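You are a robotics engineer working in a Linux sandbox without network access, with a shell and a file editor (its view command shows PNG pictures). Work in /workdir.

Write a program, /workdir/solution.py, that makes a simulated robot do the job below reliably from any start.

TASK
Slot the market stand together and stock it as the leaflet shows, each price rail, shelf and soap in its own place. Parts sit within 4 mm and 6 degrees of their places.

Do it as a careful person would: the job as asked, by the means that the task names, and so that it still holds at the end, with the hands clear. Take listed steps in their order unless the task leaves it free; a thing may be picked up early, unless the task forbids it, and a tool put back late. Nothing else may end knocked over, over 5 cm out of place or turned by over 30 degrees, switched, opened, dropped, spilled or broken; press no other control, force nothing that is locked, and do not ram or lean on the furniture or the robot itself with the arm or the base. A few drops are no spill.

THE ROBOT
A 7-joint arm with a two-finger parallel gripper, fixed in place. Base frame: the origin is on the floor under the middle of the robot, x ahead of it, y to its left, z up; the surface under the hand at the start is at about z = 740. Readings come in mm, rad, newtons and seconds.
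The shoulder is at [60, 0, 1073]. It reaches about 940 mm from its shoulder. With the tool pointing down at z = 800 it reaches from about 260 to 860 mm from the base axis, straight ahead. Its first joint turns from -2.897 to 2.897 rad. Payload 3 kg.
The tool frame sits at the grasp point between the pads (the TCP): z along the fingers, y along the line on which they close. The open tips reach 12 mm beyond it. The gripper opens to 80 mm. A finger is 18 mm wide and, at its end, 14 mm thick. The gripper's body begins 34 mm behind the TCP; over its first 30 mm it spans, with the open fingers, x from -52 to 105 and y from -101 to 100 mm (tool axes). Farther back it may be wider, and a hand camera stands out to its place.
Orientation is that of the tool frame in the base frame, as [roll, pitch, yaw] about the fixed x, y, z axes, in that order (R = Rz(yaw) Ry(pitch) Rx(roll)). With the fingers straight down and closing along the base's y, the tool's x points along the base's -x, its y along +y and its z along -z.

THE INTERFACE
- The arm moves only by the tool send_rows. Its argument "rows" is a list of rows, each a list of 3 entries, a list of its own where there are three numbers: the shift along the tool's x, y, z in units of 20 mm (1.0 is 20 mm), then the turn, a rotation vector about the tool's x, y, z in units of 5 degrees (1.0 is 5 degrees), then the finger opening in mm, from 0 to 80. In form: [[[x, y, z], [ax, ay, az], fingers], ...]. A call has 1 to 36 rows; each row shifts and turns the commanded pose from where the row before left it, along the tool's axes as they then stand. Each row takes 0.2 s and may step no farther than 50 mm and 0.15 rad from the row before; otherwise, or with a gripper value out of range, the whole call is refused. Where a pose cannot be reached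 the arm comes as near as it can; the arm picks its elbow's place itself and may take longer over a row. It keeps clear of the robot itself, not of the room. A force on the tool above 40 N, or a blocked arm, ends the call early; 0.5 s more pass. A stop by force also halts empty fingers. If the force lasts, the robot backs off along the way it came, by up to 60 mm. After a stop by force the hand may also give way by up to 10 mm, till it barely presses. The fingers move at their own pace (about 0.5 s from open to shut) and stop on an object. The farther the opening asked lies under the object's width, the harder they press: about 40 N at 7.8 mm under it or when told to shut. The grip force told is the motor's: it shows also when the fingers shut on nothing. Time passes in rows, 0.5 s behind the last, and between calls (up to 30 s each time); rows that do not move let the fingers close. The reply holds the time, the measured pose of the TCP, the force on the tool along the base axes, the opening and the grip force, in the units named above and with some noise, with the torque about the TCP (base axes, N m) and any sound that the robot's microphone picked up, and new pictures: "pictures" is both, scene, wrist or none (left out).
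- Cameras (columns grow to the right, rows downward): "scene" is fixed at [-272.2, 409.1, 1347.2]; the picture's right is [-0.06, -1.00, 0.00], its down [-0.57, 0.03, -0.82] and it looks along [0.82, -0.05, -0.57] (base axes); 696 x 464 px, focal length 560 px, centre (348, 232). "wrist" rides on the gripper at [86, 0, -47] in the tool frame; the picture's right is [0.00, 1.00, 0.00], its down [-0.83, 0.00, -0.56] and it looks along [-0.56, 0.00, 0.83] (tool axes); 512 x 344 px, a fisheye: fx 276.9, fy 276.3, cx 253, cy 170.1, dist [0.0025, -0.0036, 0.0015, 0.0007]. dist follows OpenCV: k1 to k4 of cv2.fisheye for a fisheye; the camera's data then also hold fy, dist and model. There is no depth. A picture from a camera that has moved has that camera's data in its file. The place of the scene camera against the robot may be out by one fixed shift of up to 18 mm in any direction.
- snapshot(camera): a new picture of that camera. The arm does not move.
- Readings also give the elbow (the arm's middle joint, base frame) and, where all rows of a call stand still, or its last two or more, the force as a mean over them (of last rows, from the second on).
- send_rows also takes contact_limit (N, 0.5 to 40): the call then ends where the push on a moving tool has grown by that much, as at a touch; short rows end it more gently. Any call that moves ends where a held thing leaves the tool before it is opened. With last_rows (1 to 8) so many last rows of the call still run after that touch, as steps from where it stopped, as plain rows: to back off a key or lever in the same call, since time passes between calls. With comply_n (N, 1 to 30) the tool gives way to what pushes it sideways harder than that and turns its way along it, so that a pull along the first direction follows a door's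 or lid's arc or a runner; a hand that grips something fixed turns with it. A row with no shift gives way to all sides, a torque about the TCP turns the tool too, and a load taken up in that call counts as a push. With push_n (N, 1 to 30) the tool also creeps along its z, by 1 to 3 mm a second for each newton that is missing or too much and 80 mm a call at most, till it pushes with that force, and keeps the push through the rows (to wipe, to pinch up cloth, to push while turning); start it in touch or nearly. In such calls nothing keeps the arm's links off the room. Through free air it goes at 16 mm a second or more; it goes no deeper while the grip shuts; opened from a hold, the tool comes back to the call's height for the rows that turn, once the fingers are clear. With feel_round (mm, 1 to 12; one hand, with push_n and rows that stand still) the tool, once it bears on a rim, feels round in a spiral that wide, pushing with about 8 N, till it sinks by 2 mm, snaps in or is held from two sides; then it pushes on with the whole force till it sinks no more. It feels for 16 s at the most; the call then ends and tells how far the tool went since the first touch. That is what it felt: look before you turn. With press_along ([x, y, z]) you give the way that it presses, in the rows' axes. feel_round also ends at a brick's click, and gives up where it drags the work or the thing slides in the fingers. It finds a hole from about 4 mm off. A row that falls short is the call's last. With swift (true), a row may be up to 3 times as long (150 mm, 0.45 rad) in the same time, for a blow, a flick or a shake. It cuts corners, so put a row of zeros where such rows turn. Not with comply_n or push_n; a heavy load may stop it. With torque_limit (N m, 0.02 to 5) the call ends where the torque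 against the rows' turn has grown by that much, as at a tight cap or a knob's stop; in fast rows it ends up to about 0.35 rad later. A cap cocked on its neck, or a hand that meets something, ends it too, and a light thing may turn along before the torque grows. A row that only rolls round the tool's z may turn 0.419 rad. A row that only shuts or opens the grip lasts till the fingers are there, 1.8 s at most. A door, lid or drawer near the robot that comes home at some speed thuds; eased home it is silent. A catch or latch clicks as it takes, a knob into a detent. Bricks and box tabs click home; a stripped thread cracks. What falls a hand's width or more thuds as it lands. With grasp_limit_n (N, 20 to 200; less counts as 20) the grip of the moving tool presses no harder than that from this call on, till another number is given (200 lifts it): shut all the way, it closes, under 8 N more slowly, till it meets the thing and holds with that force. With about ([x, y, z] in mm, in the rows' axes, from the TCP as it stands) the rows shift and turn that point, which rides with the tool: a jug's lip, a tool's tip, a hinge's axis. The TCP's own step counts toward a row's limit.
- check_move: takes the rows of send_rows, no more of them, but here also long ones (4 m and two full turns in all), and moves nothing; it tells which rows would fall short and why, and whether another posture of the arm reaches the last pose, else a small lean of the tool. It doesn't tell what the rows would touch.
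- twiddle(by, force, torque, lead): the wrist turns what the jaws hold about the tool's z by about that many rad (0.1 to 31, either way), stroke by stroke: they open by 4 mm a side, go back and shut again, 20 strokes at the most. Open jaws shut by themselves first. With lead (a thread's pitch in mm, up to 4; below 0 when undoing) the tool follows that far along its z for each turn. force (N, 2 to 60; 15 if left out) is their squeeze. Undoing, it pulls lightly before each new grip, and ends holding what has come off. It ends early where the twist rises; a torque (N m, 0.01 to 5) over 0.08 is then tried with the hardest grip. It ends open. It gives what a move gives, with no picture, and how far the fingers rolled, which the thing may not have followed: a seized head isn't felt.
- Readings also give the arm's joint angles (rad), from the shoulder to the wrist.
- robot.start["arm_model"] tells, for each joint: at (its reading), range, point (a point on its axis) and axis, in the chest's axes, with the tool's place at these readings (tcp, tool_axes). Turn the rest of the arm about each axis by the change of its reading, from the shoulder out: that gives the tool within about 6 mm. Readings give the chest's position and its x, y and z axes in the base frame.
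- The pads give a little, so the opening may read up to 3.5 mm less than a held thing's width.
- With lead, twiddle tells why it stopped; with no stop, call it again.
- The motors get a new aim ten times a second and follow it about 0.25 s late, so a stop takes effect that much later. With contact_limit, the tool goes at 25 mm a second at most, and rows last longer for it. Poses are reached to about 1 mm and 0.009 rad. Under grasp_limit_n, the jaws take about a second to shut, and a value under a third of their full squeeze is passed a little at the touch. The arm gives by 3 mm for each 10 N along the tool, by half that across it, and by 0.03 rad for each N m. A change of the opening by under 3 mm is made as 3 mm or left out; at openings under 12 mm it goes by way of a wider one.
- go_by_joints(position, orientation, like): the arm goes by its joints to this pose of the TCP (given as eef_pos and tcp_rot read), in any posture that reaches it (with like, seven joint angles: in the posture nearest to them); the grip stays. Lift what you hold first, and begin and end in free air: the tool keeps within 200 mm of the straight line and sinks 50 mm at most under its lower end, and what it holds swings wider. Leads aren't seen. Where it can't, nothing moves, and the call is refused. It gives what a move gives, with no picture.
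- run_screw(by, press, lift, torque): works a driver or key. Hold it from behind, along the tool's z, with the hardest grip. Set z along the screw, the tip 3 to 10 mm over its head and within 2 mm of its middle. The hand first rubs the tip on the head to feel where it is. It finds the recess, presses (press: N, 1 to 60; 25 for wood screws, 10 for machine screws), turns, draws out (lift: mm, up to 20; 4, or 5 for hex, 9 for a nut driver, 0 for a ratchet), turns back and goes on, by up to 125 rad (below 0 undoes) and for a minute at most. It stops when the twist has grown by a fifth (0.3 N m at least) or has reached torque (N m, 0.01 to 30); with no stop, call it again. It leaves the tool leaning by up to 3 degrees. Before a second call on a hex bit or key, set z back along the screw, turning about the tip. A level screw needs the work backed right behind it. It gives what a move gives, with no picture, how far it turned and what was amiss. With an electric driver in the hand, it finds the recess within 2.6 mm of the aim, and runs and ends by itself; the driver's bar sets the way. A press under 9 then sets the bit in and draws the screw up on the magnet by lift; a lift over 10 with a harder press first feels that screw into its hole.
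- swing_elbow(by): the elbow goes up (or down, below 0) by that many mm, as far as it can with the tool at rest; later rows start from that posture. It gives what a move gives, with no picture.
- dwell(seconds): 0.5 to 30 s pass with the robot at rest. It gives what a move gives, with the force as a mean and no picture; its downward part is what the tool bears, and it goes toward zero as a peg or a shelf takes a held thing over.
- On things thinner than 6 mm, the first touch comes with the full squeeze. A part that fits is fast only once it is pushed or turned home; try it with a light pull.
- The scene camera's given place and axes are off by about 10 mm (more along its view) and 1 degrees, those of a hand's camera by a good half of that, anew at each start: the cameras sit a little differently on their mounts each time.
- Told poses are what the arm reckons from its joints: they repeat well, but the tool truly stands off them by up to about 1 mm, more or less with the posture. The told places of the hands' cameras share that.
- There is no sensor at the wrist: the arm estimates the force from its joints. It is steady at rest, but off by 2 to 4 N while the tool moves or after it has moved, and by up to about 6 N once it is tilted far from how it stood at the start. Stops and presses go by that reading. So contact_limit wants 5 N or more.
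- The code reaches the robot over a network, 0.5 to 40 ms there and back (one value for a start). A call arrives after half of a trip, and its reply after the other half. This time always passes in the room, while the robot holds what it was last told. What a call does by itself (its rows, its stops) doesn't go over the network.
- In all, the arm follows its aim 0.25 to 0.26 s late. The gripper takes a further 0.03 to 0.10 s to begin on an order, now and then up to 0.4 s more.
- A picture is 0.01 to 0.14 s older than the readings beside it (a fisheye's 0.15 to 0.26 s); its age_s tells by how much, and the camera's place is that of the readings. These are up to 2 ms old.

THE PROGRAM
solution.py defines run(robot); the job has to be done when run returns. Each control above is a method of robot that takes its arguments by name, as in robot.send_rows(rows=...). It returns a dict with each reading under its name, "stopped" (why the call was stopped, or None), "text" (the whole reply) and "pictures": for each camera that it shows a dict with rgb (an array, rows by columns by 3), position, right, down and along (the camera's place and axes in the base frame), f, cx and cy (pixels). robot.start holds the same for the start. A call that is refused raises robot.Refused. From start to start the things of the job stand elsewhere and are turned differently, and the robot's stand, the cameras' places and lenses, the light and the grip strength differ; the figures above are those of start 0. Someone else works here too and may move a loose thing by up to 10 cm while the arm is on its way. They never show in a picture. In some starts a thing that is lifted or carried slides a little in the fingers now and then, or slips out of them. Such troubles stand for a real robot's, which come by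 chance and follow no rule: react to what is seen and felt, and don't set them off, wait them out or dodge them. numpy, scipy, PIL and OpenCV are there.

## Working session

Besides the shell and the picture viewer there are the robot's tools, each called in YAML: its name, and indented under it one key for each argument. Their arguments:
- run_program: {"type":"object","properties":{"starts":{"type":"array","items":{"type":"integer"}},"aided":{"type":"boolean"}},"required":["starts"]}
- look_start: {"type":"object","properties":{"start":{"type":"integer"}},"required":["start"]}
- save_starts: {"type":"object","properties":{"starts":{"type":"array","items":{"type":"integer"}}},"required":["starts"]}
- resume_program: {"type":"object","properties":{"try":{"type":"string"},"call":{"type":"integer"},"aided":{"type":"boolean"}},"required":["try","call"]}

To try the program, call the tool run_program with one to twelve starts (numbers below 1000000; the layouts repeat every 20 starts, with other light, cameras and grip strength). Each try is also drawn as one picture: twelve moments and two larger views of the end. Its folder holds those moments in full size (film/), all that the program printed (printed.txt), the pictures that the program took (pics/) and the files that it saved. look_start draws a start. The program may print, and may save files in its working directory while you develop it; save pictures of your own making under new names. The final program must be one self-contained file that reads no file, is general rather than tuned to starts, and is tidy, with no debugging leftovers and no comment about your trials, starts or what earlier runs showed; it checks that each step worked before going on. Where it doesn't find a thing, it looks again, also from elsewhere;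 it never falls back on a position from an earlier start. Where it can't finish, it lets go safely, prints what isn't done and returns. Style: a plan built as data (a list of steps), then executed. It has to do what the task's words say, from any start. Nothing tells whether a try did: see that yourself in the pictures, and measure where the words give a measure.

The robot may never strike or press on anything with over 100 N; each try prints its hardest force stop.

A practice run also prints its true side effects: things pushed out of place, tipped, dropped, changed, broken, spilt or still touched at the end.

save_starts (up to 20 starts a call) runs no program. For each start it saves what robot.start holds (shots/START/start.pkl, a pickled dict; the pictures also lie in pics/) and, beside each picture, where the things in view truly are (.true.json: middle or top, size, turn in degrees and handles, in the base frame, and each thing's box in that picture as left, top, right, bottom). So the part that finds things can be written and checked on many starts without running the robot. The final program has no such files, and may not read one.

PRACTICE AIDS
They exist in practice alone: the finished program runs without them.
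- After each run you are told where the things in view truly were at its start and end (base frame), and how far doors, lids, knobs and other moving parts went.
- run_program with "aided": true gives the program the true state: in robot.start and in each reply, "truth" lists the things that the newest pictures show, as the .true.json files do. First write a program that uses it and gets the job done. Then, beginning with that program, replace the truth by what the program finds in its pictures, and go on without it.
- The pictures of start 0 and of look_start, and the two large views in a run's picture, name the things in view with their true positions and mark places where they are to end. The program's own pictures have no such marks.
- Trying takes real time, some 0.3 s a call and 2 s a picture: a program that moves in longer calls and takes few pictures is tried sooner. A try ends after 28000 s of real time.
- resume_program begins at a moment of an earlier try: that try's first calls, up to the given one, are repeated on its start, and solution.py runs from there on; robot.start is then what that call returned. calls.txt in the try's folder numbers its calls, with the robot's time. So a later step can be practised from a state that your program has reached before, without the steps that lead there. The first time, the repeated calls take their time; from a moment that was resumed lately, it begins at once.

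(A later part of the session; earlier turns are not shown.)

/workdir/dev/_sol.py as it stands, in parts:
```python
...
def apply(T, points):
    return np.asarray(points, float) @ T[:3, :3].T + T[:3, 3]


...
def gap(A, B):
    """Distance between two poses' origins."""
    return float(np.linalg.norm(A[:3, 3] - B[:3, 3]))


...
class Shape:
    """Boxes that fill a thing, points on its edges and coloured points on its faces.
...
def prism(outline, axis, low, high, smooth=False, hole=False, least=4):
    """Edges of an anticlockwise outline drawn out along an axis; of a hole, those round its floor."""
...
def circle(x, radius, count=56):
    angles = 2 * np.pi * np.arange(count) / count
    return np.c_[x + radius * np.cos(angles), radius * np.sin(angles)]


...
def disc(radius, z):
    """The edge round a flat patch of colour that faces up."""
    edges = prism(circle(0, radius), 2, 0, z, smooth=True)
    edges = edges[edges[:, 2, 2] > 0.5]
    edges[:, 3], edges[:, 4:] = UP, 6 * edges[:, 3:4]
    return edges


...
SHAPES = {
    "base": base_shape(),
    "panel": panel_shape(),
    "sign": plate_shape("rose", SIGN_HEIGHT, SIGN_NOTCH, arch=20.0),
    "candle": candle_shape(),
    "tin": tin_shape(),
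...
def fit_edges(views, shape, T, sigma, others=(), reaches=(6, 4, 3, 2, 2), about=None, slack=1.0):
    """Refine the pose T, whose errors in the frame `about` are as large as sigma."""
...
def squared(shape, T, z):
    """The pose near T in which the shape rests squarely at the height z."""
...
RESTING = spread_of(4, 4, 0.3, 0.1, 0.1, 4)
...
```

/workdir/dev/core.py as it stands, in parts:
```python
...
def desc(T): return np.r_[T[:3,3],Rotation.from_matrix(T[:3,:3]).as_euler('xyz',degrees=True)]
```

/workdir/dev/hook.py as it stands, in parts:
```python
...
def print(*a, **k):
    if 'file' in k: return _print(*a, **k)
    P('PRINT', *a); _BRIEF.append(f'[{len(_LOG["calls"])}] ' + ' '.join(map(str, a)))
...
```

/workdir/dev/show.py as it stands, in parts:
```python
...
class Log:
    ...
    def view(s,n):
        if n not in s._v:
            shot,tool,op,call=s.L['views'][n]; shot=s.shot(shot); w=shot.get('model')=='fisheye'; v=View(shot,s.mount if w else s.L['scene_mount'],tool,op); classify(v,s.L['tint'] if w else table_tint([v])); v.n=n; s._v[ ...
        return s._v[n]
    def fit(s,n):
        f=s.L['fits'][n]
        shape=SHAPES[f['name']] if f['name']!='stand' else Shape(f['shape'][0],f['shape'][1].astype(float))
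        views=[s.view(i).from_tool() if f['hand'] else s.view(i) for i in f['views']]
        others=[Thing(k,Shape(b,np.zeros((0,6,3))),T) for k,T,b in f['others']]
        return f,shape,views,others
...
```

View /workdir/v/show.png

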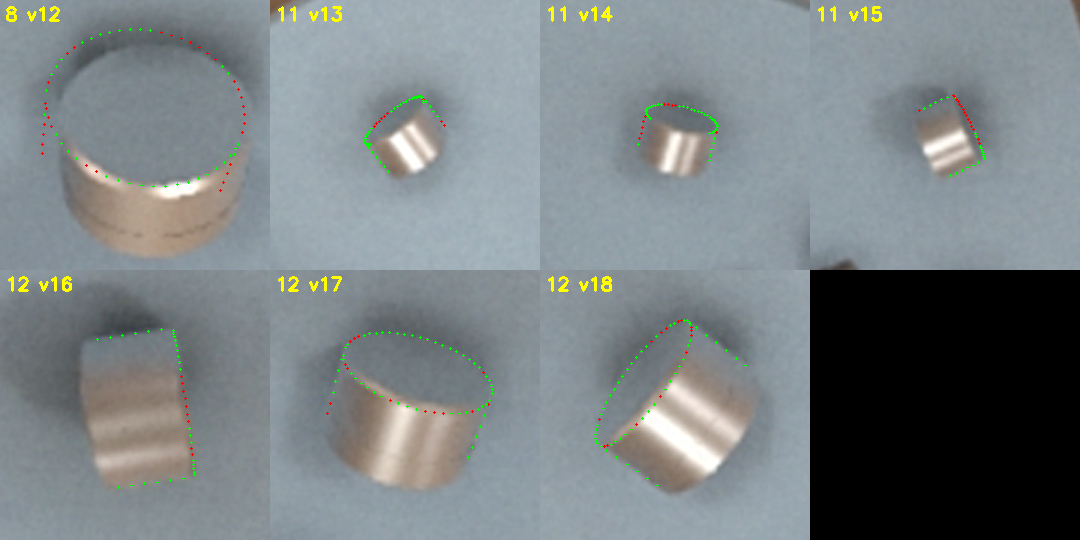

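```bash
cd /workdir/dev; cat > t56.py <<'EOF'
from state import *
G=Log('019_start60'); box=[(-18, -18, 0), (18, 18, 22.5)]
f,shape,views,others=G.fit(12); print(desc(f['T']),apply(f['T'],shape.middle)); T=squared(shape,f['T'],G.L['table'])
for r,z0,z1 in ((17.6,.8,21),(17.8,.8,21.5),(17.8,.4,21.8),(17.5,.5,21.5),(18,0,22),(17.3,1,21)):
    sh=Shape(box,np.vstack([disc(16.05,22.7),prism(circle(0,r),2,z0,z1,smooth=True)]))
    out=[]
    for ns in ((16,17,18),(13,14,15),(12,),(12,16,17,18)):
        x=fit_edges([G.view(n) for n in ns],sh,T,RESTING,others); out.append((round(x.share,2),x.count,round(x.merit),apply(x.T,sh.middle).round(1)[:2].tolist()))
    print(r,z0,z1,out)
EOF
python t56.py
```

```text
[272.15 457.7  757.86  89.8   -5.14 139.97] [279.38 466.32 757.9 ]
17.6 0.8 21 [(0.83, 204, 117, [279.5, 466.4]), (0.81, 179, 106, [279.6, 466.3]), (0.9, 81, 58, [280.4, 466.8]), (0.84, 284, 160, [279.6, 466.3])]
17.8 0.8 21.5 [(0.82, 203, 111, [279.2, 466.2]), (0.82, 180, 103, [279.4, 465.9]), (0.83, 75, 48, [280.5, 467.2]), (0.79, 266, 123, [279.3, 466.1])]
17.8 0.4 21.8 [(0.68, 172, 43, [279.2, 466.2]), (0.8, 181, 97, [279.3, 465.8]), (0.88, 81, 54, [280.8, 467.5]), (0.66, 228, 48, [279.6, 466.3])]
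17.5 0.5 21.5 [(0.81, 205, 109, [279.4, 466.3]), (0.85, 192, 122, [279.4, 466.1]), (0.91, 84, 63, [280.5, 467.0]), (0.8, 278, 138, [279.6, 466.3])]
18 0 22 [(0.58, 147, 1, [278.7, 465.6]), (0.76, 170, 69, [279.4, 465.5]), (0.59, 54, 5, [281.1, 468.1]), (0.56, 195, -16, [279.9, 466.7])]
17.3 1 21 [(0.81, 200, 98, [279.7, 466.3]), (0.81, 178, 108, [279.5, 466.3]), (0.84, 76, 47, [280.2, 466.3]), (0.78, 264, 126, [279.8, 466.1])]
```

```bash
cd /workdir/dev; cat > t57.py <<'EOF'
from state import *
box=[(-18, -18, 0), (18, 18, 22.5)]; old=SHAPES['tin']
full=Shape(box,np.vstack([disc(16.05,22.7),prism(circle(0,17.55),2,.7,21.2,smooth=True)]))
new=Shape(box,old.edges,old.paint,True,'label',(*old.variants[:2],full))
for run in sys.argv[1:]:
    G=Log(run); out=[]
    for i,f in enumerate(G.L['fits']):
        if f['name']=='tin':
            f,_,views,others=G.fit(i)
            a,b=(fit_edges(views,s,f['T'],f['sigma'],others,about=f['k']['about']) for s in (old,new))
            if a.good: out.append(f"{'H' if f['hand'] else ''}{a.share:.2f}/{b.share:.2f}:{gap(a.T,b.T):.1f}")
    print(run,' '.join(out[:24]))
EOF
python t57.py 017_start60 017_start53 017_start56 017_start47 015_start42
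```

```text
017_start60 0.95/0.74:0.0 0.96/0.96:0.0 H0.89/0.74:0.1 H0.91/0.83:1.0 0.98/0.74:0.0 0.96/0.72:0.0 H0.96/0.80:0.1 H0.92/0.83:0.5 0.82/0.76:0.5 0.84/0.73:0.6 H0.98/0.80:0.1 H0.95/0.82:0.9
017_start53 0.70/0.79:2.6 0.80/0.81:0.4 H0.93/0.85:0.8 H0.91/0.74:1.2 0.80/0.82:0.5 0.78/0.78:0.2 H0.83/0.74:1.0 H0.93/0.71:0.2 0.82/0.82:0.0 0.84/0.84:0.0 H0.87/0.77:0.7 H0.93/0.76:0.1
017_start56 0.93/0.74:0.2 0.96/0.73:0.4 H0.95/0.76:1.1 H0.94/0.82:1.2 1.00/0.82:0.1 0.96/0.74:0.3 H0.93/0.78:2.0 H0.88/0.68:0.1 0.96/0.77:0.1 0.96/0.76:0.1 H0.93/0.78:0.1 H0.96/1.00:1.7
017_start47 0.95/0.78:0.1 0.94/0.94:0.0 H0.97/0.78:0.2 H0.91/0.78:1.2 0.96/0.77:0.2 0.89/0.89:0.0 H0.88/0.65:0.1 H0.89/0.62:0.1 0.88/0.81:0.1 0.92/0.72:0.0 H0.91/0.72:0.1 H0.97/0.71:0.2
015_start42 0.85/0.88:0.3 0.85/0.73:0.3 H0.71/0.62:0.8 H0.81/0.84:0.1 0.98/0.85:0.4 0.84/0.76:0.3 H0.82/0.75:2.0 H0.82/0.72:0.5 0.82/0.76:0.5 0.90/0.77:0.6 H0.81/0.66:0.8 H0.94/0.90:0.2
```

```bash
cd /workdir; wc -l src/*.py; ls dev
```

```text
   116 src/a_geometry.py
   358 src/b_shapes.py
   283 src/c_camera.py
   220 src/d_search.py
   171 src/e_arm.py
   259 src/f_bench.py
   206 src/g_grips.py
   273 src/h_hand.py
   290 src/i_job.py
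  2176 total
_sol.py
build.py
cal0.npy
cols.pkl
core.py
crop.py
drops.py
dry.py
e1.py
e10.py
e11.py
e12.py
e13.py
e14.py
e15.py
e16.py
e17.py
e18.py
e19.py
e2.py
e20.py
e21.py
e22.py
e3.py
e4.py
e5.py
e6.py
e7.py
e8.py
e9.py
ed.py
explib.py
hook.py
inject.py
mkresume.py
mont.py
mount0.npy
mounts.pkl
resume.py
show.py
src_012
src_015
src_017
state.py
t1.py
t10.py
t11.py
t12.py
t13.py
t14.py
t15.py
t16.py
t17.py
t18.py
t19.py
t2.py
t20.py
t21.py
t22.py
t23.py
t24.py
t25.py
t26.py
t27.py
t28.py
t29.py
t3.py
t30.py
t31.py
t32.py
t33.py
t34.py
t35.py
t36.py
t37.py
t38.py
t39.py
t4.py
t40.py
t41.py
t42.py
t43.py
t44.py
t45.py
t46.py
t47.py
t48.py
t49.py
t5.py
t50.py
t51.py
t52.py
t53.py
t54.py
t55.py
t56.py
t57.py
t6.py
t7.py
t8.py
t9.py
tr.sh
vis.py
x1.py
x2.py
x3.py
```

```bash
cd /workdir; cat src/a_geometry.py src/b_shapes.py src/c_camera.py
```

```text
"""Slot the market stand together and stock it as its leaflet shows.

The hand camera is calibrated on the stand's base, every part is found by its colour and
measured by fitting its edges, and a plan of steps (part, seat) is carried out.  Each part
is measured again in the hand just above its seat, felt home, and checked by eye.
Lengths are in mm; a pose is a 4 x 4 matrix; a part's origin is the middle of its underside.
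"""
import copy
import itertools
from contextlib import suppress
from dataclasses import dataclass, field
from functools import cache, cached_property

import cv2
import numpy as np
from scipy.ndimage import map_coordinates, maximum_filter1d
from scipy.spatial import ConvexHull, cKDTree
from scipy.spatial.transform import Rotation

# ---------------------------------------------------------------- poses

UP = np.array([0.0, 0.0, 1.0])
QUARTER_TURNS = [np.diag([0, 0, 0, 1.0]) + np.pad(R.round(), (0, 1)) for R in Rotation.create_group("O").as_matrix()]


def pose(x=0.0, y=0.0, z=0.0, yaw=0.0, pitch=0.0, roll=0.0):
    """A pose from a place and angles in degrees."""
    T = np.eye(4)
    T[:3, :3] = Rotation.from_euler("xyz", [roll, pitch, yaw], degrees=True).as_matrix()
    T[:3, 3] = x, y, z
    return T


def twist(v):
    """A pose from a shift and a rotation vector; of several rows, one pose each."""
    T = np.zeros((*v.shape[:-1], 4, 4))
    T[..., :3, :3] = cv2.Rodrigues(v[3:])[0] if v.ndim == 1 else Rotation.from_rotvec(v[:, 3:]).as_matrix()
    T[..., :3, 3], T[..., 3, 3] = v[..., :3], 1.0
    return T


def untwist(T):
    return np.r_[T[:3, 3], Rotation.from_matrix(T[:3, :3]).as_rotvec()]


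def inv(T):
    out = np.eye(4)
    out[:3, :3] = T[:3, :3].T
    out[:3, 3] = -T[:3, :3].T @ T[:3, 3]
    return out


def apply(T, points):
    return np.asarray(points, float) @ T[:3, :3].T + T[:3, 3]


def apply_each(poses, points):
    return points @ poses[:, :3, :3].transpose(0, 2, 1) + poses[:, None, :3, 3]


def shifted(T, by):
    """T moved along the base axes."""
    out = T.copy()
    out[:3, 3] += by
    return out


def raised(T, dz):
    return shifted(T, dz * UP)


def backed(T, by):
    """T moved back along its own z."""
    return shifted(T, -by * T[:3, 2])


def turned_about(point, turn):
    return shifted(turn, point - apply(turn, point))


def strides(A, B, step, turn):
    """Poses after A and up to B, no farther apart than that step and turn."""
    count = int(max(gap(A, B) / step, turn_between(A, B) / turn)) + 1
    return [A @ twist((i + 1) / count * untwist(inv(A) @ B)) for i in range(count)]


def yaw_of(T):
    return float(np.degrees(np.arctan2(T[1, 0], T[0, 0])))


def upright(T, z):
    return pose(T[0, 3], T[1, 3], z, yaw_of(T))


def turned_like(T, like):
    """T or T turned half round, whichever is nearer to `like`."""
    return T @ pose(yaw=180 * round(wrap(yaw_of(like) - yaw_of(T)) / 180))


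def wrap(angle, period=360.0):
    return (angle + period / 2) % period - period / 2


def unit(v):
    return v / (np.linalg.norm(v, axis=-1, keepdims=True) + 1e-12)


def gap(A, B):
    """Distance between two poses' origins."""
    return float(np.linalg.norm(A[:3, 3] - B[:3, 3]))


def turn_between(A, B):
    return float(np.degrees(np.linalg.norm(untwist(inv(A) @ B)[3:])))


# ---------------------------------------------------------------- the parts' shapes

GROOVE_X = 96.0                       # the side panels stand this far from the middle
GROOVE_FLOOR, RACK_FLOOR = 5.0, 4.0
RISERS = (-90.0, -38.0, 14.0)         # where each step of a panel begins ...
TREADS = (51.0, 91.0, 131.0)          # ... and how high it is
POST_Y, POST_TOP, POST_SLOT_Y, POST_SLOT_FLOOR = 66.0, 191.0, 78.0, 171.0
SLOT_AT, TAB_AT, TAB_HEIGHT, CHAMFER = 9.0, 25.0, 8.0, 1.2
RAIL_HEIGHT, SIGN_HEIGHT, SIGN_NOTCH = 34.0, 80.0, 16.0
SHELF_THICK, POCKET_RIM, POCKET_FLOOR = 9.0, 8.2, 4.4
POCKETS = {"tin": (-60.0, 0.0, 60.0), "soap": (-60.0, 0.0, 60.0), "candle": (-42.0, 42.0)}
PANEL_PITCH = 52.0                    # in their rack
FAR = 30.0                            # clearances count up to this
PLAN_SCALE = 0.342                    # of the leaflet's view from above


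@dataclass(eq=False)
class Shape:
    """Boxes that fill a thing, points on its edges and coloured points on its faces.

    An edge row holds the point, the edge's direction, the normals of the two faces that
    meet there and a vector across each of these faces.
    """
    boxes: np.ndarray
    edges: np.ndarray
    paint: list = field(default_factory=list)
    round: bool = False
    colour: str = None                # beside every edge, if there is one such
    variants: tuple = ()              # shapes with other edges, where the light decides which ones show
    under: "Shape" = None             # what shows from below, if that is something else
    marks: np.ndarray = None          # rows of a point that marks its top end, and plain points beside that

    def __post_init__(self):
        self.boxes = np.array(self.boxes, float).reshape(-1, 2, 3)
        self.low, self.high = self.boxes[:, 0].min(0), self.boxes[:, 1].max(0)
        self.middle = (self.low + self.high) / 2
        self.radius = float(np.linalg.norm(self.high - self.middle))

    @cached_property
    def skin(self):
        points = np.vstack([box_skin(*box, max(5.0, self.radius / 30)) for box in self.boxes])
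        if self.round:
            points[:, :2] = unit(points[:, :2]) * abs(points[:, :2]).max(1, keepdims=True)
        return np.vstack([points, self.boxes.mean(1)])

    def shown_in(self, view, T):
        return self.under if self.under and apply(inv(T), view.T[:3, 3])[2] < 0 else self

    def distance(self, points):
        """How near the nearest of the points comes; below zero if it is inside."""
        near = np.ascontiguousarray(points.T)
        near = near[:, (abs(near - self.middle[:, None]) < (self.high - self.middle + FAR)[:, None]).all(0)]
        if self.round:
            near = np.array([np.hypot(*near[:2]), 0 * near[0], near[2]])
        low, high = self.boxes.transpose(1, 2, 0)[..., None]
        out = np.array([np.maximum(a - p, p - b) for p, a, b in zip(near, low, high)])
        deepest = out.max(0).min(initial=FAR)
        return float(deepest if deepest <= 0 else np.sqrt((np.maximum(out, 0) ** 2).sum(0).min(initial=FAR ** 2)))

    def lowest(self, T):
        """The height of its lowest point at the pose T."""
        halves = np.diff(self.boxes, axis=1)[:, 0] / 2
        drops = halves @ abs(T[2, :3])
        if self.round:
            drops = halves[:, 0] * np.linalg.norm(T[2, :2]) + halves[:, 2] * abs(T[2, 2])
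        return float((apply(T, self.boxes.mean(1))[:, 2] - drops).min())

    def laid(self, turn, z):
        """The pose with that turn in which its middle is over the origin and its lowest point at the height z."""
        T = shifted(turn, -apply(turn, self.middle))
        return raised(T, z - self.lowest(T))


def lattice(low, high, step):
    axes = [np.linspace(a, b, int(np.ceil((b - a) / step)) + 1) for a, b in zip(low, high)]
    return np.stack(np.meshgrid(*axes, indexing="ij"), -1).reshape(-1, len(axes))


def box_skin(low, high, step=9.0):
    points = lattice(low, high, step)
    return points[((points == low) | (points == high)).any(1)]


def edge(a, b, normals, across, margin=1.5, least=4):
    length = np.linalg.norm(b - a)
    margin = min(margin, length / 2)
    count = 1 if length < 3 else max(least, int(length / 3))
    at = margin + (length - 2 * margin) * (np.arange(count) + 0.5) / count
    along = (b - a) / length
    return [[a + s * along, along, *normals, *across] for s in at]


def prism(outline, axis, low, high, smooth=False, hole=False, least=4):
    """Edges of an anticlockwise outline drawn out along an axis; of a hole, those round its floor."""
    others = [i for i in range(3) if i != axis]
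    up = np.eye(3)[axis]
    corners = np.zeros((len(outline), 3))
    corners[:, others] = outline
    sides = np.roll(corners, -1, 0) - corners
    normals = np.zeros_like(sides)
    normals[:, others] = unit(sides[:, others[::-1]] * [1, -1]) * (-1 if hole else 1)
    depth, rows = (high - low) * up, []
    for i, (a, side, n) in enumerate(zip(corners, sides, normals)):
        if hole:
            rows += edge(a + high * up, a + side + high * up, (up, n), (0 * n, 0 * n))
            rows += edge(a + low * up, a + side + low * up, (n, n), (8 * n, 8 * n))
            continue
        rows += edge(a + high * up, a + side + high * up, (up, n), (-8 * n, -depth))
        rows += edge(a + low * up, a + side + low * up, (-up, n), (-8 * n, depth))
        flat = smooth or n @ normals[i - 1] > 0.9
        across = (0 * side, 0 * side) if flat else (side, -sides[i - 1])
        rows += edge(a + low * up, a + high * up, (n, normals[i - 1]), across, 1.0, least)
    return np.array(rows)


def chamfered(outline, sizes):
    """The outline with each corner cut off by its size."""
    outline = np.array(outline, float)
    before, after = unit(np.roll(outline, 1, 0) - outline), unit(np.roll(outline, -1, 0) - outline)
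    return np.array([point for corner, size, *sides in zip(outline, sizes, before, after)
                     for point in ([corner + size * side for side in sides] if size else [corner])])


def oblong(x, y, width, depth):
    return np.array([[-1, -1], [1, -1], [1, 1], [-1, 1]]) * [width / 2, depth / 2] + [x, y]


def circle(x, radius, count=56):
    angles = 2 * np.pi * np.arange(count) / count
    return np.c_[x + radius * np.cos(angles), radius * np.sin(angles)]


def level(outline, z):
    return np.c_[outline, np.full(len(outline), z)]


def base_shape():
    top = lattice((-116, -94, 20), (116, 94, 20), 22)
    ends = np.vstack([lattice((x, -84, 20), (x, 84, 20), 14) for x in (-GROOVE_X, GROOVE_X)])
    around = box_skin(np.array([-130.0, -108, 0]), np.array([130.0, 108, 40]), 20)
    around = around[(around[:, 2] == 20)] * [1, 1, 0.5]
    paint = [("walnut", top[abs(abs(top[:, 0]) - GROOVE_X) > 8], 1.0), ("dark", ends, 0.3),
             ("table", around, 0.7)]
    return Shape([(-122, -100, 0), (122, 100, 20)], prism(oblong(0, 0, 244, 200), 2, 0, 20), paint)


def panel_shape():
    top, boxes = [], []
    for y, z in zip(RISERS, TREADS):
        slot, tab, floor = y + SLOT_AT, y + TAB_AT, z - RAIL_HEIGHT / 2
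        top += [(y, z), (slot - 3.3, z), (slot - 3.3, floor), (slot + 3.3, floor), (slot + 3.3, z),
                (tab - 8, z), (tab - 8, z + TAB_HEIGHT), (tab + 8, z + TAB_HEIGHT), (tab + 8, z),
                (y + 52, z)]
    floor = POST_SLOT_FLOOR
    top += [(POST_Y, POST_TOP), (74.7, POST_TOP), (74.7, floor), (81.3, floor), (81.3, POST_TOP),
            (90, POST_TOP)]
    for (y0, z0), (y1, _) in zip(top, top[1:]):
        if y1 > y0:
            boxes.append([(-3, y0, 0), (3, y1, z0)])
    inside = np.vstack([lattice((0, a[1] + 2, b[2] - 3), (0, b[1] - 2, b[2] - 3), 8) for a, b in boxes]
                       + [lattice((0, y, 26), (0, y, z), 16)
                          for y, z in ((-87, 45), (-35, 85), (17, 125), (69, 185), (87, 185))])
    beside = np.vstack([lattice((0, y + 8, z + 22), (0, y + 40, z + 22), 10)
                        for y, z in zip(RISERS, TREADS)] + [lattice((0, 98, 30), (0, 98, 190), 16)])
    leads = CHAMFER * np.array([0, 1, 0, 0, 1, 0, 1, 1, 0, 0] * 3 + [0, 1, 0, 0, 1, 0, 0, 0])
    edges = prism(chamfered([*top, (90, 0), (-90, 0)], leads)[::-1], 0, -3, 3)
    return Shape(boxes, edges, [("birch", inside, 1.0), ("birch", beside, -0.3)], colour="birch")


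def plate_shape(colour, height, notch, arch=0.0):
    """A price rail or the sign: a plate along x with two notches in its lower edge."""
    foot = [(-112, 0)]
    for x in (-GROOVE_X, GROOVE_X):
        foot += [(x - 3.3, 0), (x - 3.3, notch), (x + 3.3, notch), (x + 3.3, 0)]
    xs = 112 * np.cos(np.linspace(0, np.pi, 13 if arch else 2))
    zs = height - arch * (1 - np.sqrt(1 - (xs / 112) ** 2))
    boxes = [[(x1, -3, 0), (x0, 3, min(z0, z1))] for x0, x1, z0, z1 in zip(xs, xs[1:], zs, zs[1:])]
    edges = prism(np.array(foot + [(112, 0)] + list(zip(xs, zs))), 1, -3, 3, least=12)
    brow = height - arch - 2
    inside = lattice((-109, 0, brow), (109, 0, brow), 6)
    if arch:
        inside = np.vstack([inside, lattice((-50, 0, height - 5), (50, 0, height - 5), 10)])
    beyond = np.array([(s * x, 0, brow) for s in (-1, 1) for x in (116, 120, 124)])
    return Shape(boxes, edges, [(colour, inside, 1.0), (colour, beyond, -0.2)], colour=colour)


def shelf_shape(ware):
    """Its walnut top shows no edge against its own walnut sides, but they do against the birch below."""
    pockets = [oblong(x, 0, 41.7, 21.6) if ware == "soap" else circle(x, 18.6 if ware == "tin" else 20.5)
               for x in POCKETS[ware]]
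    outer = prism(oblong(0, 0, 230, 50), 2, 0, SHELF_THICK)
    upper, lower = outer[:, 2, 2] > 0.5, outer[:, 2, 2] < -0.5
    seam = outer[upper].copy()
    seam[:, 0, 2], seam[:, 2], seam[:, 4], seam[:, 5] = POCKET_FLOOR, seam[:, 3], 4 * UP, -5 * UP
    outer[upper, 4:], outer[lower, 5] = 0, 5 * UP
    edges = [outer, seam, *(prism(p, 2, POCKET_FLOOR, POCKET_RIM, hole=True) for p in pockets)]
    top = lattice((-111, -22, SHELF_THICK), (111, 22, SHELF_THICK), 7.5)
    inward = np.max([[cv2.pointPolygonTest(p.astype(np.float32), (x, y), True) for x, y, _ in top]
                     for p in pockets], 0)
    paint = [("walnut", top[inward < -2], 0.6), ("birch", top[inward > 3] - 2 * UP, 0.6),
             ("birch", top[inward < -2], -0.6)]
    half = pockets[0][:, 1].max()
    xs = [-115, *(f(p[:, 0]) for p in pockets for f in (min, max)), 115]
    boxes = [[(-115, -25, 0), (115, 25, POCKET_FLOOR)]]
    boxes += [[(-115, y0, 0), (115, y1, POCKET_RIM)] for y0, y1 in ((-25, -half), (half, 25))]
    boxes += [[(x0, -25, 0), (x1, 25, POCKET_RIM)] for x0, x1 in zip(xs[::2], xs[1::2])]
    plain = [("birch", top * [1, 1, 0], 1.0), ("birch", prism(oblong(0, 0, 242, 62), 2, 0, 1)[:, 0], -0.5)]
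    return Shape(boxes, np.vstack(edges), paint, under=Shape(boxes, outer[lower], plain, colour="birch"))


def soap_shape(colour):
    inside = lattice((-18, -8, 4), (18, 8, 45), 12)
    beside = level(circle(0, 1, 16) * [29, 17], 46)
    scallops = np.array([[(x, y, 44.0), (x, y, 38.5)] for x in range(-16, 17, 8) for y in (-10, 10)])
    return Shape([(-20, -10, 0), (20, 10, 46)], prism(oblong(0, 0, 39.1, 19.2), 2, 1.6, 45.7),
                 [(colour, inside, 1.2), (colour, beside, -0.3)], colour=colour, marks=scallops)


def candle_shape():
    """The outer or the inner edge of its bevelled top shows, as the light falls."""
    box, variants = [(-20, -20, 0), (20, 20, 43.5)], []
    for radius, z in ((20.0, 42.6), (18.8, 43.8)):
        edges = prism(circle(0, 19.8), 2, 2.3, 43.2, smooth=True)
        edges[edges[:, 2, 2] > 0.5, 0] = level(np.roll(circle(0, radius, 112), -1, 0)[::2], z)
        variants.append(Shape(box, edges, colour="lilac"))
    inside = np.vstack([level(circle(0, r, 12), z) for r, z in ((18, 5), (18, 24), (18, 43), (8, 43))])
< truncated lines 343-446 >
...its pose in the base's frame, once it has been put there
    level: bool = True            # whether its height and tilt are known from what it rests on

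    @property
    def family(self):
        return self.kind.split()[-1]

    @property
    def middle(self):
        return apply(self.T, self.shape.middle)


def clearance(shape, T, things):
    """The room between a shape at T and the things."""
    middle, back = apply(T, shape.middle), inv(T)
    points = [apply(back @ thing.T, thing.shape.skin) for thing in things
              if np.linalg.norm(thing.middle - middle) < thing.shape.radius + shape.radius + FAR]
    return shape.distance(np.vstack(points)) if points else FAR


def overlap(shape, T, things):
    """The share of a shape's core at T that lies within the things."""
    core, inside = apply(T, (shape.skin + shape.middle) / 2), False
    for thing in things:
        points = apply(inv(thing.T), core)[:, None]
        inside |= ((points > thing.shape.boxes[:, 0]) & (points < thing.shape.boxes[:, 1])).all(-1).any(-1)
    return float(np.mean(inside))


# ---------------------------------------------------------------- pictures and edge fitting


class View:
    """One picture.  `mount` is shared by a camera's pictures and holds its calibration."""

    def __init__(self, picture, mount=None, tool=None, opening=80.0):
        self.rgb = np.asarray(picture["rgb"])
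        self.smooth = cv2.GaussianBlur(self.rgb.astype(np.float32), (0, 0), 0.7)
        u, _, vt = np.linalg.svd(np.array([picture["right"], picture["down"], picture["along"]]).T)
        self.told = np.eye(4)
        self.told[:3, :3], self.told[:3, 3] = u @ vt, picture["position"]
        self.focal = np.array([picture["f"], picture.get("fy", picture["f"])])
        self.centre = np.array([picture["cx"], picture["cy"]])
        self.dist = picture["dist"] if picture.get("model") == "fisheye" else None
        self.mount = np.zeros(6) if mount is None else mount
        self.tool, self.opening = tool, opening
        self.classes = self.free = None
        self.trust = 0.3 if self.dist is None else 1.0        # the scene camera sees less finely

    @property
    def T(self):
        return self.told @ twist(self.mount)

    def from_tool(self):
        """The same picture with the tool's frame for the base frame."""
        view = copy.copy(self)
        view.told, view.tool = inv(self.tool) @ self.told, np.eye(4)
        return view

    def project(self, points):
        local = apply(inv(self.T), points)
        if self.dist is None:
            return local[..., :2] / np.maximum(local[..., 2:], 1e-3) * self.focal + self.centre
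        r = np.hypot(local[..., 0], local[..., 1]) + 1e-9
        angle = np.arctan2(r, local[..., 2])
        bent = angle * np.polyval([*self.dist[::-1], 1.0], angle ** 2)
        return local[..., :2] * (bent / r)[..., None] * self.focal + self.centre

    def rays(self, pixels):
        flat = (np.asarray(pixels, float) - self.centre) / self.focal
        if self.dist is not None:
            bent = np.linalg.norm(flat, axis=-1, keepdims=True) + 1e-9
            angle = bent / np.polyval([*self.dist[::-1], 1.0], bent ** 2)
            flat = flat / bent * np.tan(angle)
        return unit(np.concatenate([flat, np.ones_like(flat[..., :1])], -1)) @ self.T[:3, :3].T

    def on_level(self, pixels, z):
        """Where the pixels' rays meet the height z; far away where they don't."""
        rays, eye = self.rays(pixels), self.T[:3, 3]
        return eye + rays * ((z - eye[2]) / np.minimum(rays[..., 2:], -1e-3))

    def inside(self, pixels, margin=3):
        size = np.array(self.rgb.shape[1::-1])
        return ((pixels >= margin) & (pixels <= size - 1 - margin)).all(-1)

    def across(self, edges, T):
        """The pixels of the edge points of a thing at T, and the unit vectors across the edges there."""
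        points = apply(T, edges[:, 0])
        pixels = self.project(points)
        tangent = unit(self.project(points + 0.2 * edges[:, 1] @ T[:3, :3].T) - pixels)
        return pixels, tangent[:, ::-1] * [1, -1]

    def colours(self, pixels):
        return np.stack([map_coordinates(self.smooth[..., c], [pixels[..., 1], pixels[..., 0]],
                                         order=1, mode="nearest") for c in range(3)], -1)

    def beside(self, colour, pixels, normal):
        """1 where the colour lies on either side of the pixels, much less where it doesn't."""
        if colour is None:
            return 1.0
        sides = [map_coordinates(self.classes[colour], np.moveaxis(side[..., ::-1], -1, 0), float, order=1)
                 for side in (pixels + 1.5 * normal, pixels - 1.5 * normal)]
        return np.clip(0.15 + np.maximum(*sides) / 127, 0, 1)

    def hidden(self, points, shape, T, grow):
        """Which points lie behind a shape whose boxes are grown by `grow`."""
        eye, local = apply(inv(T), self.T[:3, 3]), apply(inv(T), points)
        low, high = shape.boxes[:, 0] - grow, shape.boxes[:, 1] + grow
        apart = ((eye < low) | (eye > high)).any(1)
        rate = 1 / (local - eye + 1e-9)[:, None]
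        t0, t1 = (low[apart] - eye) * rate, (high[apart] - eye) * rate
        enter, leave = np.minimum(t0, t1).max(-1), np.maximum(t0, t1).min(-1)
        return ((enter < leave) & (enter < 1) & (leave > 0)).any(1)

    def hand_mask(self, grow):
        """True in the pixels of the hand camera that the gripper may cover."""
        mask = np.zeros(self.rgb.shape[:2], np.uint8)
        if self.dist is not None:
            hand = hand_shape(round(self.opening))
            for low, high in hand.boxes[np.abs(hand.boxes[:, :, 0]).max(1) < 25]:
                pixels = self.project(apply(self.tool, box_skin(low - grow, high + grow)))
                corners = cv2.convexHull(pixels.astype(np.int32))
                if high[1] - low[1] < 100:
                    cv2.fillConvexPoly(mask, corners, 1)
            rim = apply(self.tool, lattice((22 + grow, -110, -34 + grow), (22 + grow, 110, -34 + grow), 10))
            rim = np.vstack([self.project(rim), [(900, 900), (-400, 900)]])
            cv2.fillPoly(mask, [rim.astype(np.int32)], 1)
        return mask > 0


def visible_edges(view, shape, T, others=(), slack=1.0):
    """The edge rows that show clearly in a view, and how near each one's neighbour edge is."""
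    edges = shape.edges
    world = edges_at(edges, T)
    points = world[:, 0]
    sight = unit(view.T[:3, 3] - points)
    facing = np.einsum("nk,njk->nj", sight, world[:, 2:4]) > 0
    pixels, normal = view.across(edges, T)
    widths = np.abs(np.einsum("njk,nk->nj", view.project(points[:, None] + world[:, 4:]) - pixels[:, None], normal))
    room = np.where(facing.all(1), widths.min(1), 99.0)
    keep = facing.any(1) & (room > 3.0) & view.inside(pixels, 5) & (abs((sight * world[:, 1]).sum(1)) < 0.97)
    index = np.flatnonzero(keep)
    column, row = np.round(pixels[index]).astype(int).T
    index = index[~view.hand_mask(slack)[row, column]]
    if len(shape.boxes) > 1:
        index = index[~view.hidden(points[index], shape, T, -0.25)]
    for other in others:
        index = index[~view.hidden(points[index], other.shape, other.T, slack)]
    return edges[index], room[index]


def match_edges(view, edges, room, T, reach, colour=None):
    """Look across each edge for the picture's nearest clear step, best one beside the thing's colour."""
    pixels, normal = view.across(edges, T)
    offsets = np.arange(-reach - 1, reach + 1.01, 0.5)
    lines = pixels[:, None] + offsets[None, :, None] * normal[:, None]
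    profile = view.colours(lines)
    step = np.linalg.norm(profile[:, 2:] - profile[:, :-2], axis=-1)
    left, middle, right = step[:, :-2], step[:, 1:-1], step[:, 2:]
    offsets = offsets[2:-2]
    peaks = (middle >= left) & (middle > right) & (abs(offsets) < np.maximum(room[:, None] * 0.6, 2))
    peaks = peaks * view.beside(colour, lines[:, 2:-2], normal[:, None])
    merit = peaks * np.sqrt(middle) * np.exp(-0.5 * (offsets / (0.8 * reach)) ** 2)
    best = np.arange(len(edges)), merit.argmax(1)
    left, middle, right = left[best], middle[best], right[best]
    offset = offsets[best[1]] + 0.25 * (left - right) / np.minimum(left - 2 * middle + right, -1e-6)
    floor = 2.0 + 0.015 * profile.mean((1, 2))
    weight = np.clip(middle / floor - 1, 0, 3) / 3 * peaks[best]
    return pixels + np.clip(offset, -reach, reach)[:, None] * normal, normal, weight


def solve(residuals, x, sigma, weight, scale):
    """A few robust Gauss-Newton steps on x, which is drawn toward zero by the prior sigma."""
    steps = np.minimum(sigma, np.tile([0.1] * 3 + [1e-3] * 3, len(x) // 6))
    r = residuals(x)
    J = np.stack([(residuals(x + h * e) - r) / h for h, e in zip(steps, np.eye(len(x)))], 1)
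    dx = np.zeros(len(x))
    for spread in (2 * scale, scale, scale, scale, scale):
        w = weight / (1 + ((r + J @ dx) / spread) ** 2) ** 2 / max(1.0, scale) ** 2
        information = J.T @ (J * w[:, None]) + np.diag(1 / sigma ** 2)
        dx = -np.linalg.solve(information, J.T @ (w * r) + x / sigma ** 2)
    return x + dx, r + J @ dx


@dataclass
class Fit:
    T: np.ndarray
    share: float          # of the edge points expected in view, those that were found
    count: int
    merit: float          # for comparing fits: the clear edge points found, less those missed

    @property
    def good(self):
        return self.share > 0.55 and self.count > 25


def best_of(fits):
    return max(fits, key=lambda fit: fit.merit)


def spread_of(x, y, z, roll, pitch, yaw):
    return np.r_[x, y, z, np.radians([roll, pitch, yaw])]


def pivot_of(shape, T):
    """An upright frame in the middle of a thing, square to it."""
    x, y, _ = T[:3, np.argmin(abs(T[2, :2]))]
    return pose(*apply(T, shape.middle), np.degrees(np.arctan2(y, x)))


def fit_edges(views, shape, T, sigma, others=(), reaches=(6, 4, 3, 2, 2), about=None, slack=1.0):
    """Refine the pose T, whose errors in the frame `about` are as large as sigma."""
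    shape = shape.shown_in(views[0], T)
    if shape.variants:
        return best_of(fit_edges(views, variant, T, sigma, others, reaches, about) for variant in shape.variants)
    about = pivot_of(shape, T) if about is None else about
    x, found, local = np.zeros(6), Fit(T, 0.0, 0, -np.inf), inv(about) @ T

    def placed(x):
        return about @ twist(x) @ local

    for turn, reach in enumerate(reaches):
        if turn < 3:
            shown = [visible_edges(v, shape, placed(x), others, slack) for v in views]
        matches = [(v, e[:, 0], *match_edges(v, e, room, placed(x), reach, shape.colour))
                   for v, (e, room) in zip(views, shown) if len(e)]
        if not matches:
            break
        weight = np.concatenate([m[-1] for m in matches])
        trust = np.concatenate([np.full(len(m[1]), m[0].trust) for m in matches])

        def residuals(x):
            return np.concatenate([((v.project(apply(placed(x), p)) - seen) * n).sum(1)
                                   for v, p, seen, n, _ in matches])

        x, r = solve(residuals, x, sigma, weight, reach / 2)
        hits = (abs(r) < 1.0) & (weight > 0)
        merit = trust @ np.where(hits, np.minimum(2 * weight, 1) - r ** 2 / 2, -1) - np.sum((x / sigma) ** 2) / 4
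        found = Fit(placed(x), float(hits.mean()), int(hits.sum()), merit)
    return found


def edge_strength(view, shape, T, others, poses):
    """For each of the poses near T, the sum of the picture's steps in colour across the edges."""
    shape = shape.shown_in(view, T)
    edges = visible_edges(view, shape, T, others)[0]
    edges = edges[::1 + len(edges) // 160]
    normal = view.across(edges, T)[1]
    pixels = view.project(apply_each(poses, edges[:, 0]))
    step = np.linalg.norm(view.colours(pixels + 2 * normal) - view.colours(pixels - 2 * normal), axis=-1)
    return np.where(view.inside(pixels), np.tanh(step / 12) * view.beside(shape.colour, pixels, normal), 0.4).sum(-1)


def fit_widely(views, shape, T, sigma, span, others=(), about=None):
    """Like fit_edges, where the pose T may also be out by as much as `span`."""
    about = pivot_of(shape, T) if about is None else about
    best = best_of(fit_edges(views, shape, T, sigma, others, reaches, about) for reaches in ((6, 4, 3, 2, 2), (2, 2, 2)))
    random = np.random.default_rng(0)
    for _ in range(3 * span.any()):
        steps = random.uniform(-1, 1, (2000, 6)) * (random.random((2000, 6)) < 0.6) * (span > 0)
        start = best.T if best.share > 0.4 else T
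        poses = about @ twist(steps * span) @ inv(about) @ start
        scores = sum(edge_strength(view, shape, start, others, poses) for view in views)
        fits, tried = [], np.zeros(6)
        for _ in range(4):
            scores[abs(steps - tried).max(1) < 0.2] = -1
            tried = steps[scores.argmax()]
            fits.append(fit_edges(views, shape, poses[scores.argmax()], sigma, others, about=about))
        better = best_of(fits)
        if better.merit > best.merit + 4:
            best = better
        elif best.good:
            break
    return best


def align(view, things, middle):
    """Correct a camera's mount so that its picture agrees with the things round `middle`."""
    edges = [edges_at(visible_edges(view, thing.shape, thing.T, [t for t in things if t is not thing])[0], thing.T)
             for thing in things if thing.shape.paint]
    everything = Shape(np.zeros((2, 3)), np.vstack(edges))
    fit = fit_widely([view], everything, np.eye(4), spread_of(15, 15, 15, 1, 1, 1), spread_of(50, 50, 0, 0, 0, 2),
                     about=pose(*middle))
    if fit.good:
        view.mount[:] = untwist(inv(view.told) @ inv(fit.T) @ view.T)


def calibrate(views, base_in_view, table, table_spread):
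    """The camera's mount and the base's pose, from the base as each view alone shows it."""
    shape, mount, T = SHAPES["base"], views[0].mount, base_in_view[0]
    T = upright(T, table)
    sigma = np.r_[spread_of(12, 12, 12, 1.5, 1.5, 1.5), spread_of(60, 60, table_spread, 0.05, 0.05, 5)]
    x = np.r_[mount, np.zeros(6)]
    for reach in (3, 2, 2):
        matches = []
        for view, seen_at in zip(views, base_in_view):
            edges, room = visible_edges(view, shape, seen_at, slack=12.0)
            matches.append((view, edges[:, 0], *match_edges(view, edges, room, seen_at, reach)))

        def residuals(x):
            mount[:] = x[:6]
            return np.concatenate([((v.project(apply(T @ twist(x[6:]), p)) - seen) * n).sum(1)
                                   for v, p, seen, n, _ in matches])

        weight = np.concatenate([m[-1] for m in matches])
        for scale in (30, 8, 2, 1) if reach == 3 else (1,):
            x = solve(residuals, x, sigma, weight, scale)[0]
        r = residuals(x)
        base_in_view = [T @ twist(x[6:])] * len(views)
    return base_in_view[0], float(np.mean((abs(r) < 1.0) & (weight > 0)))
```

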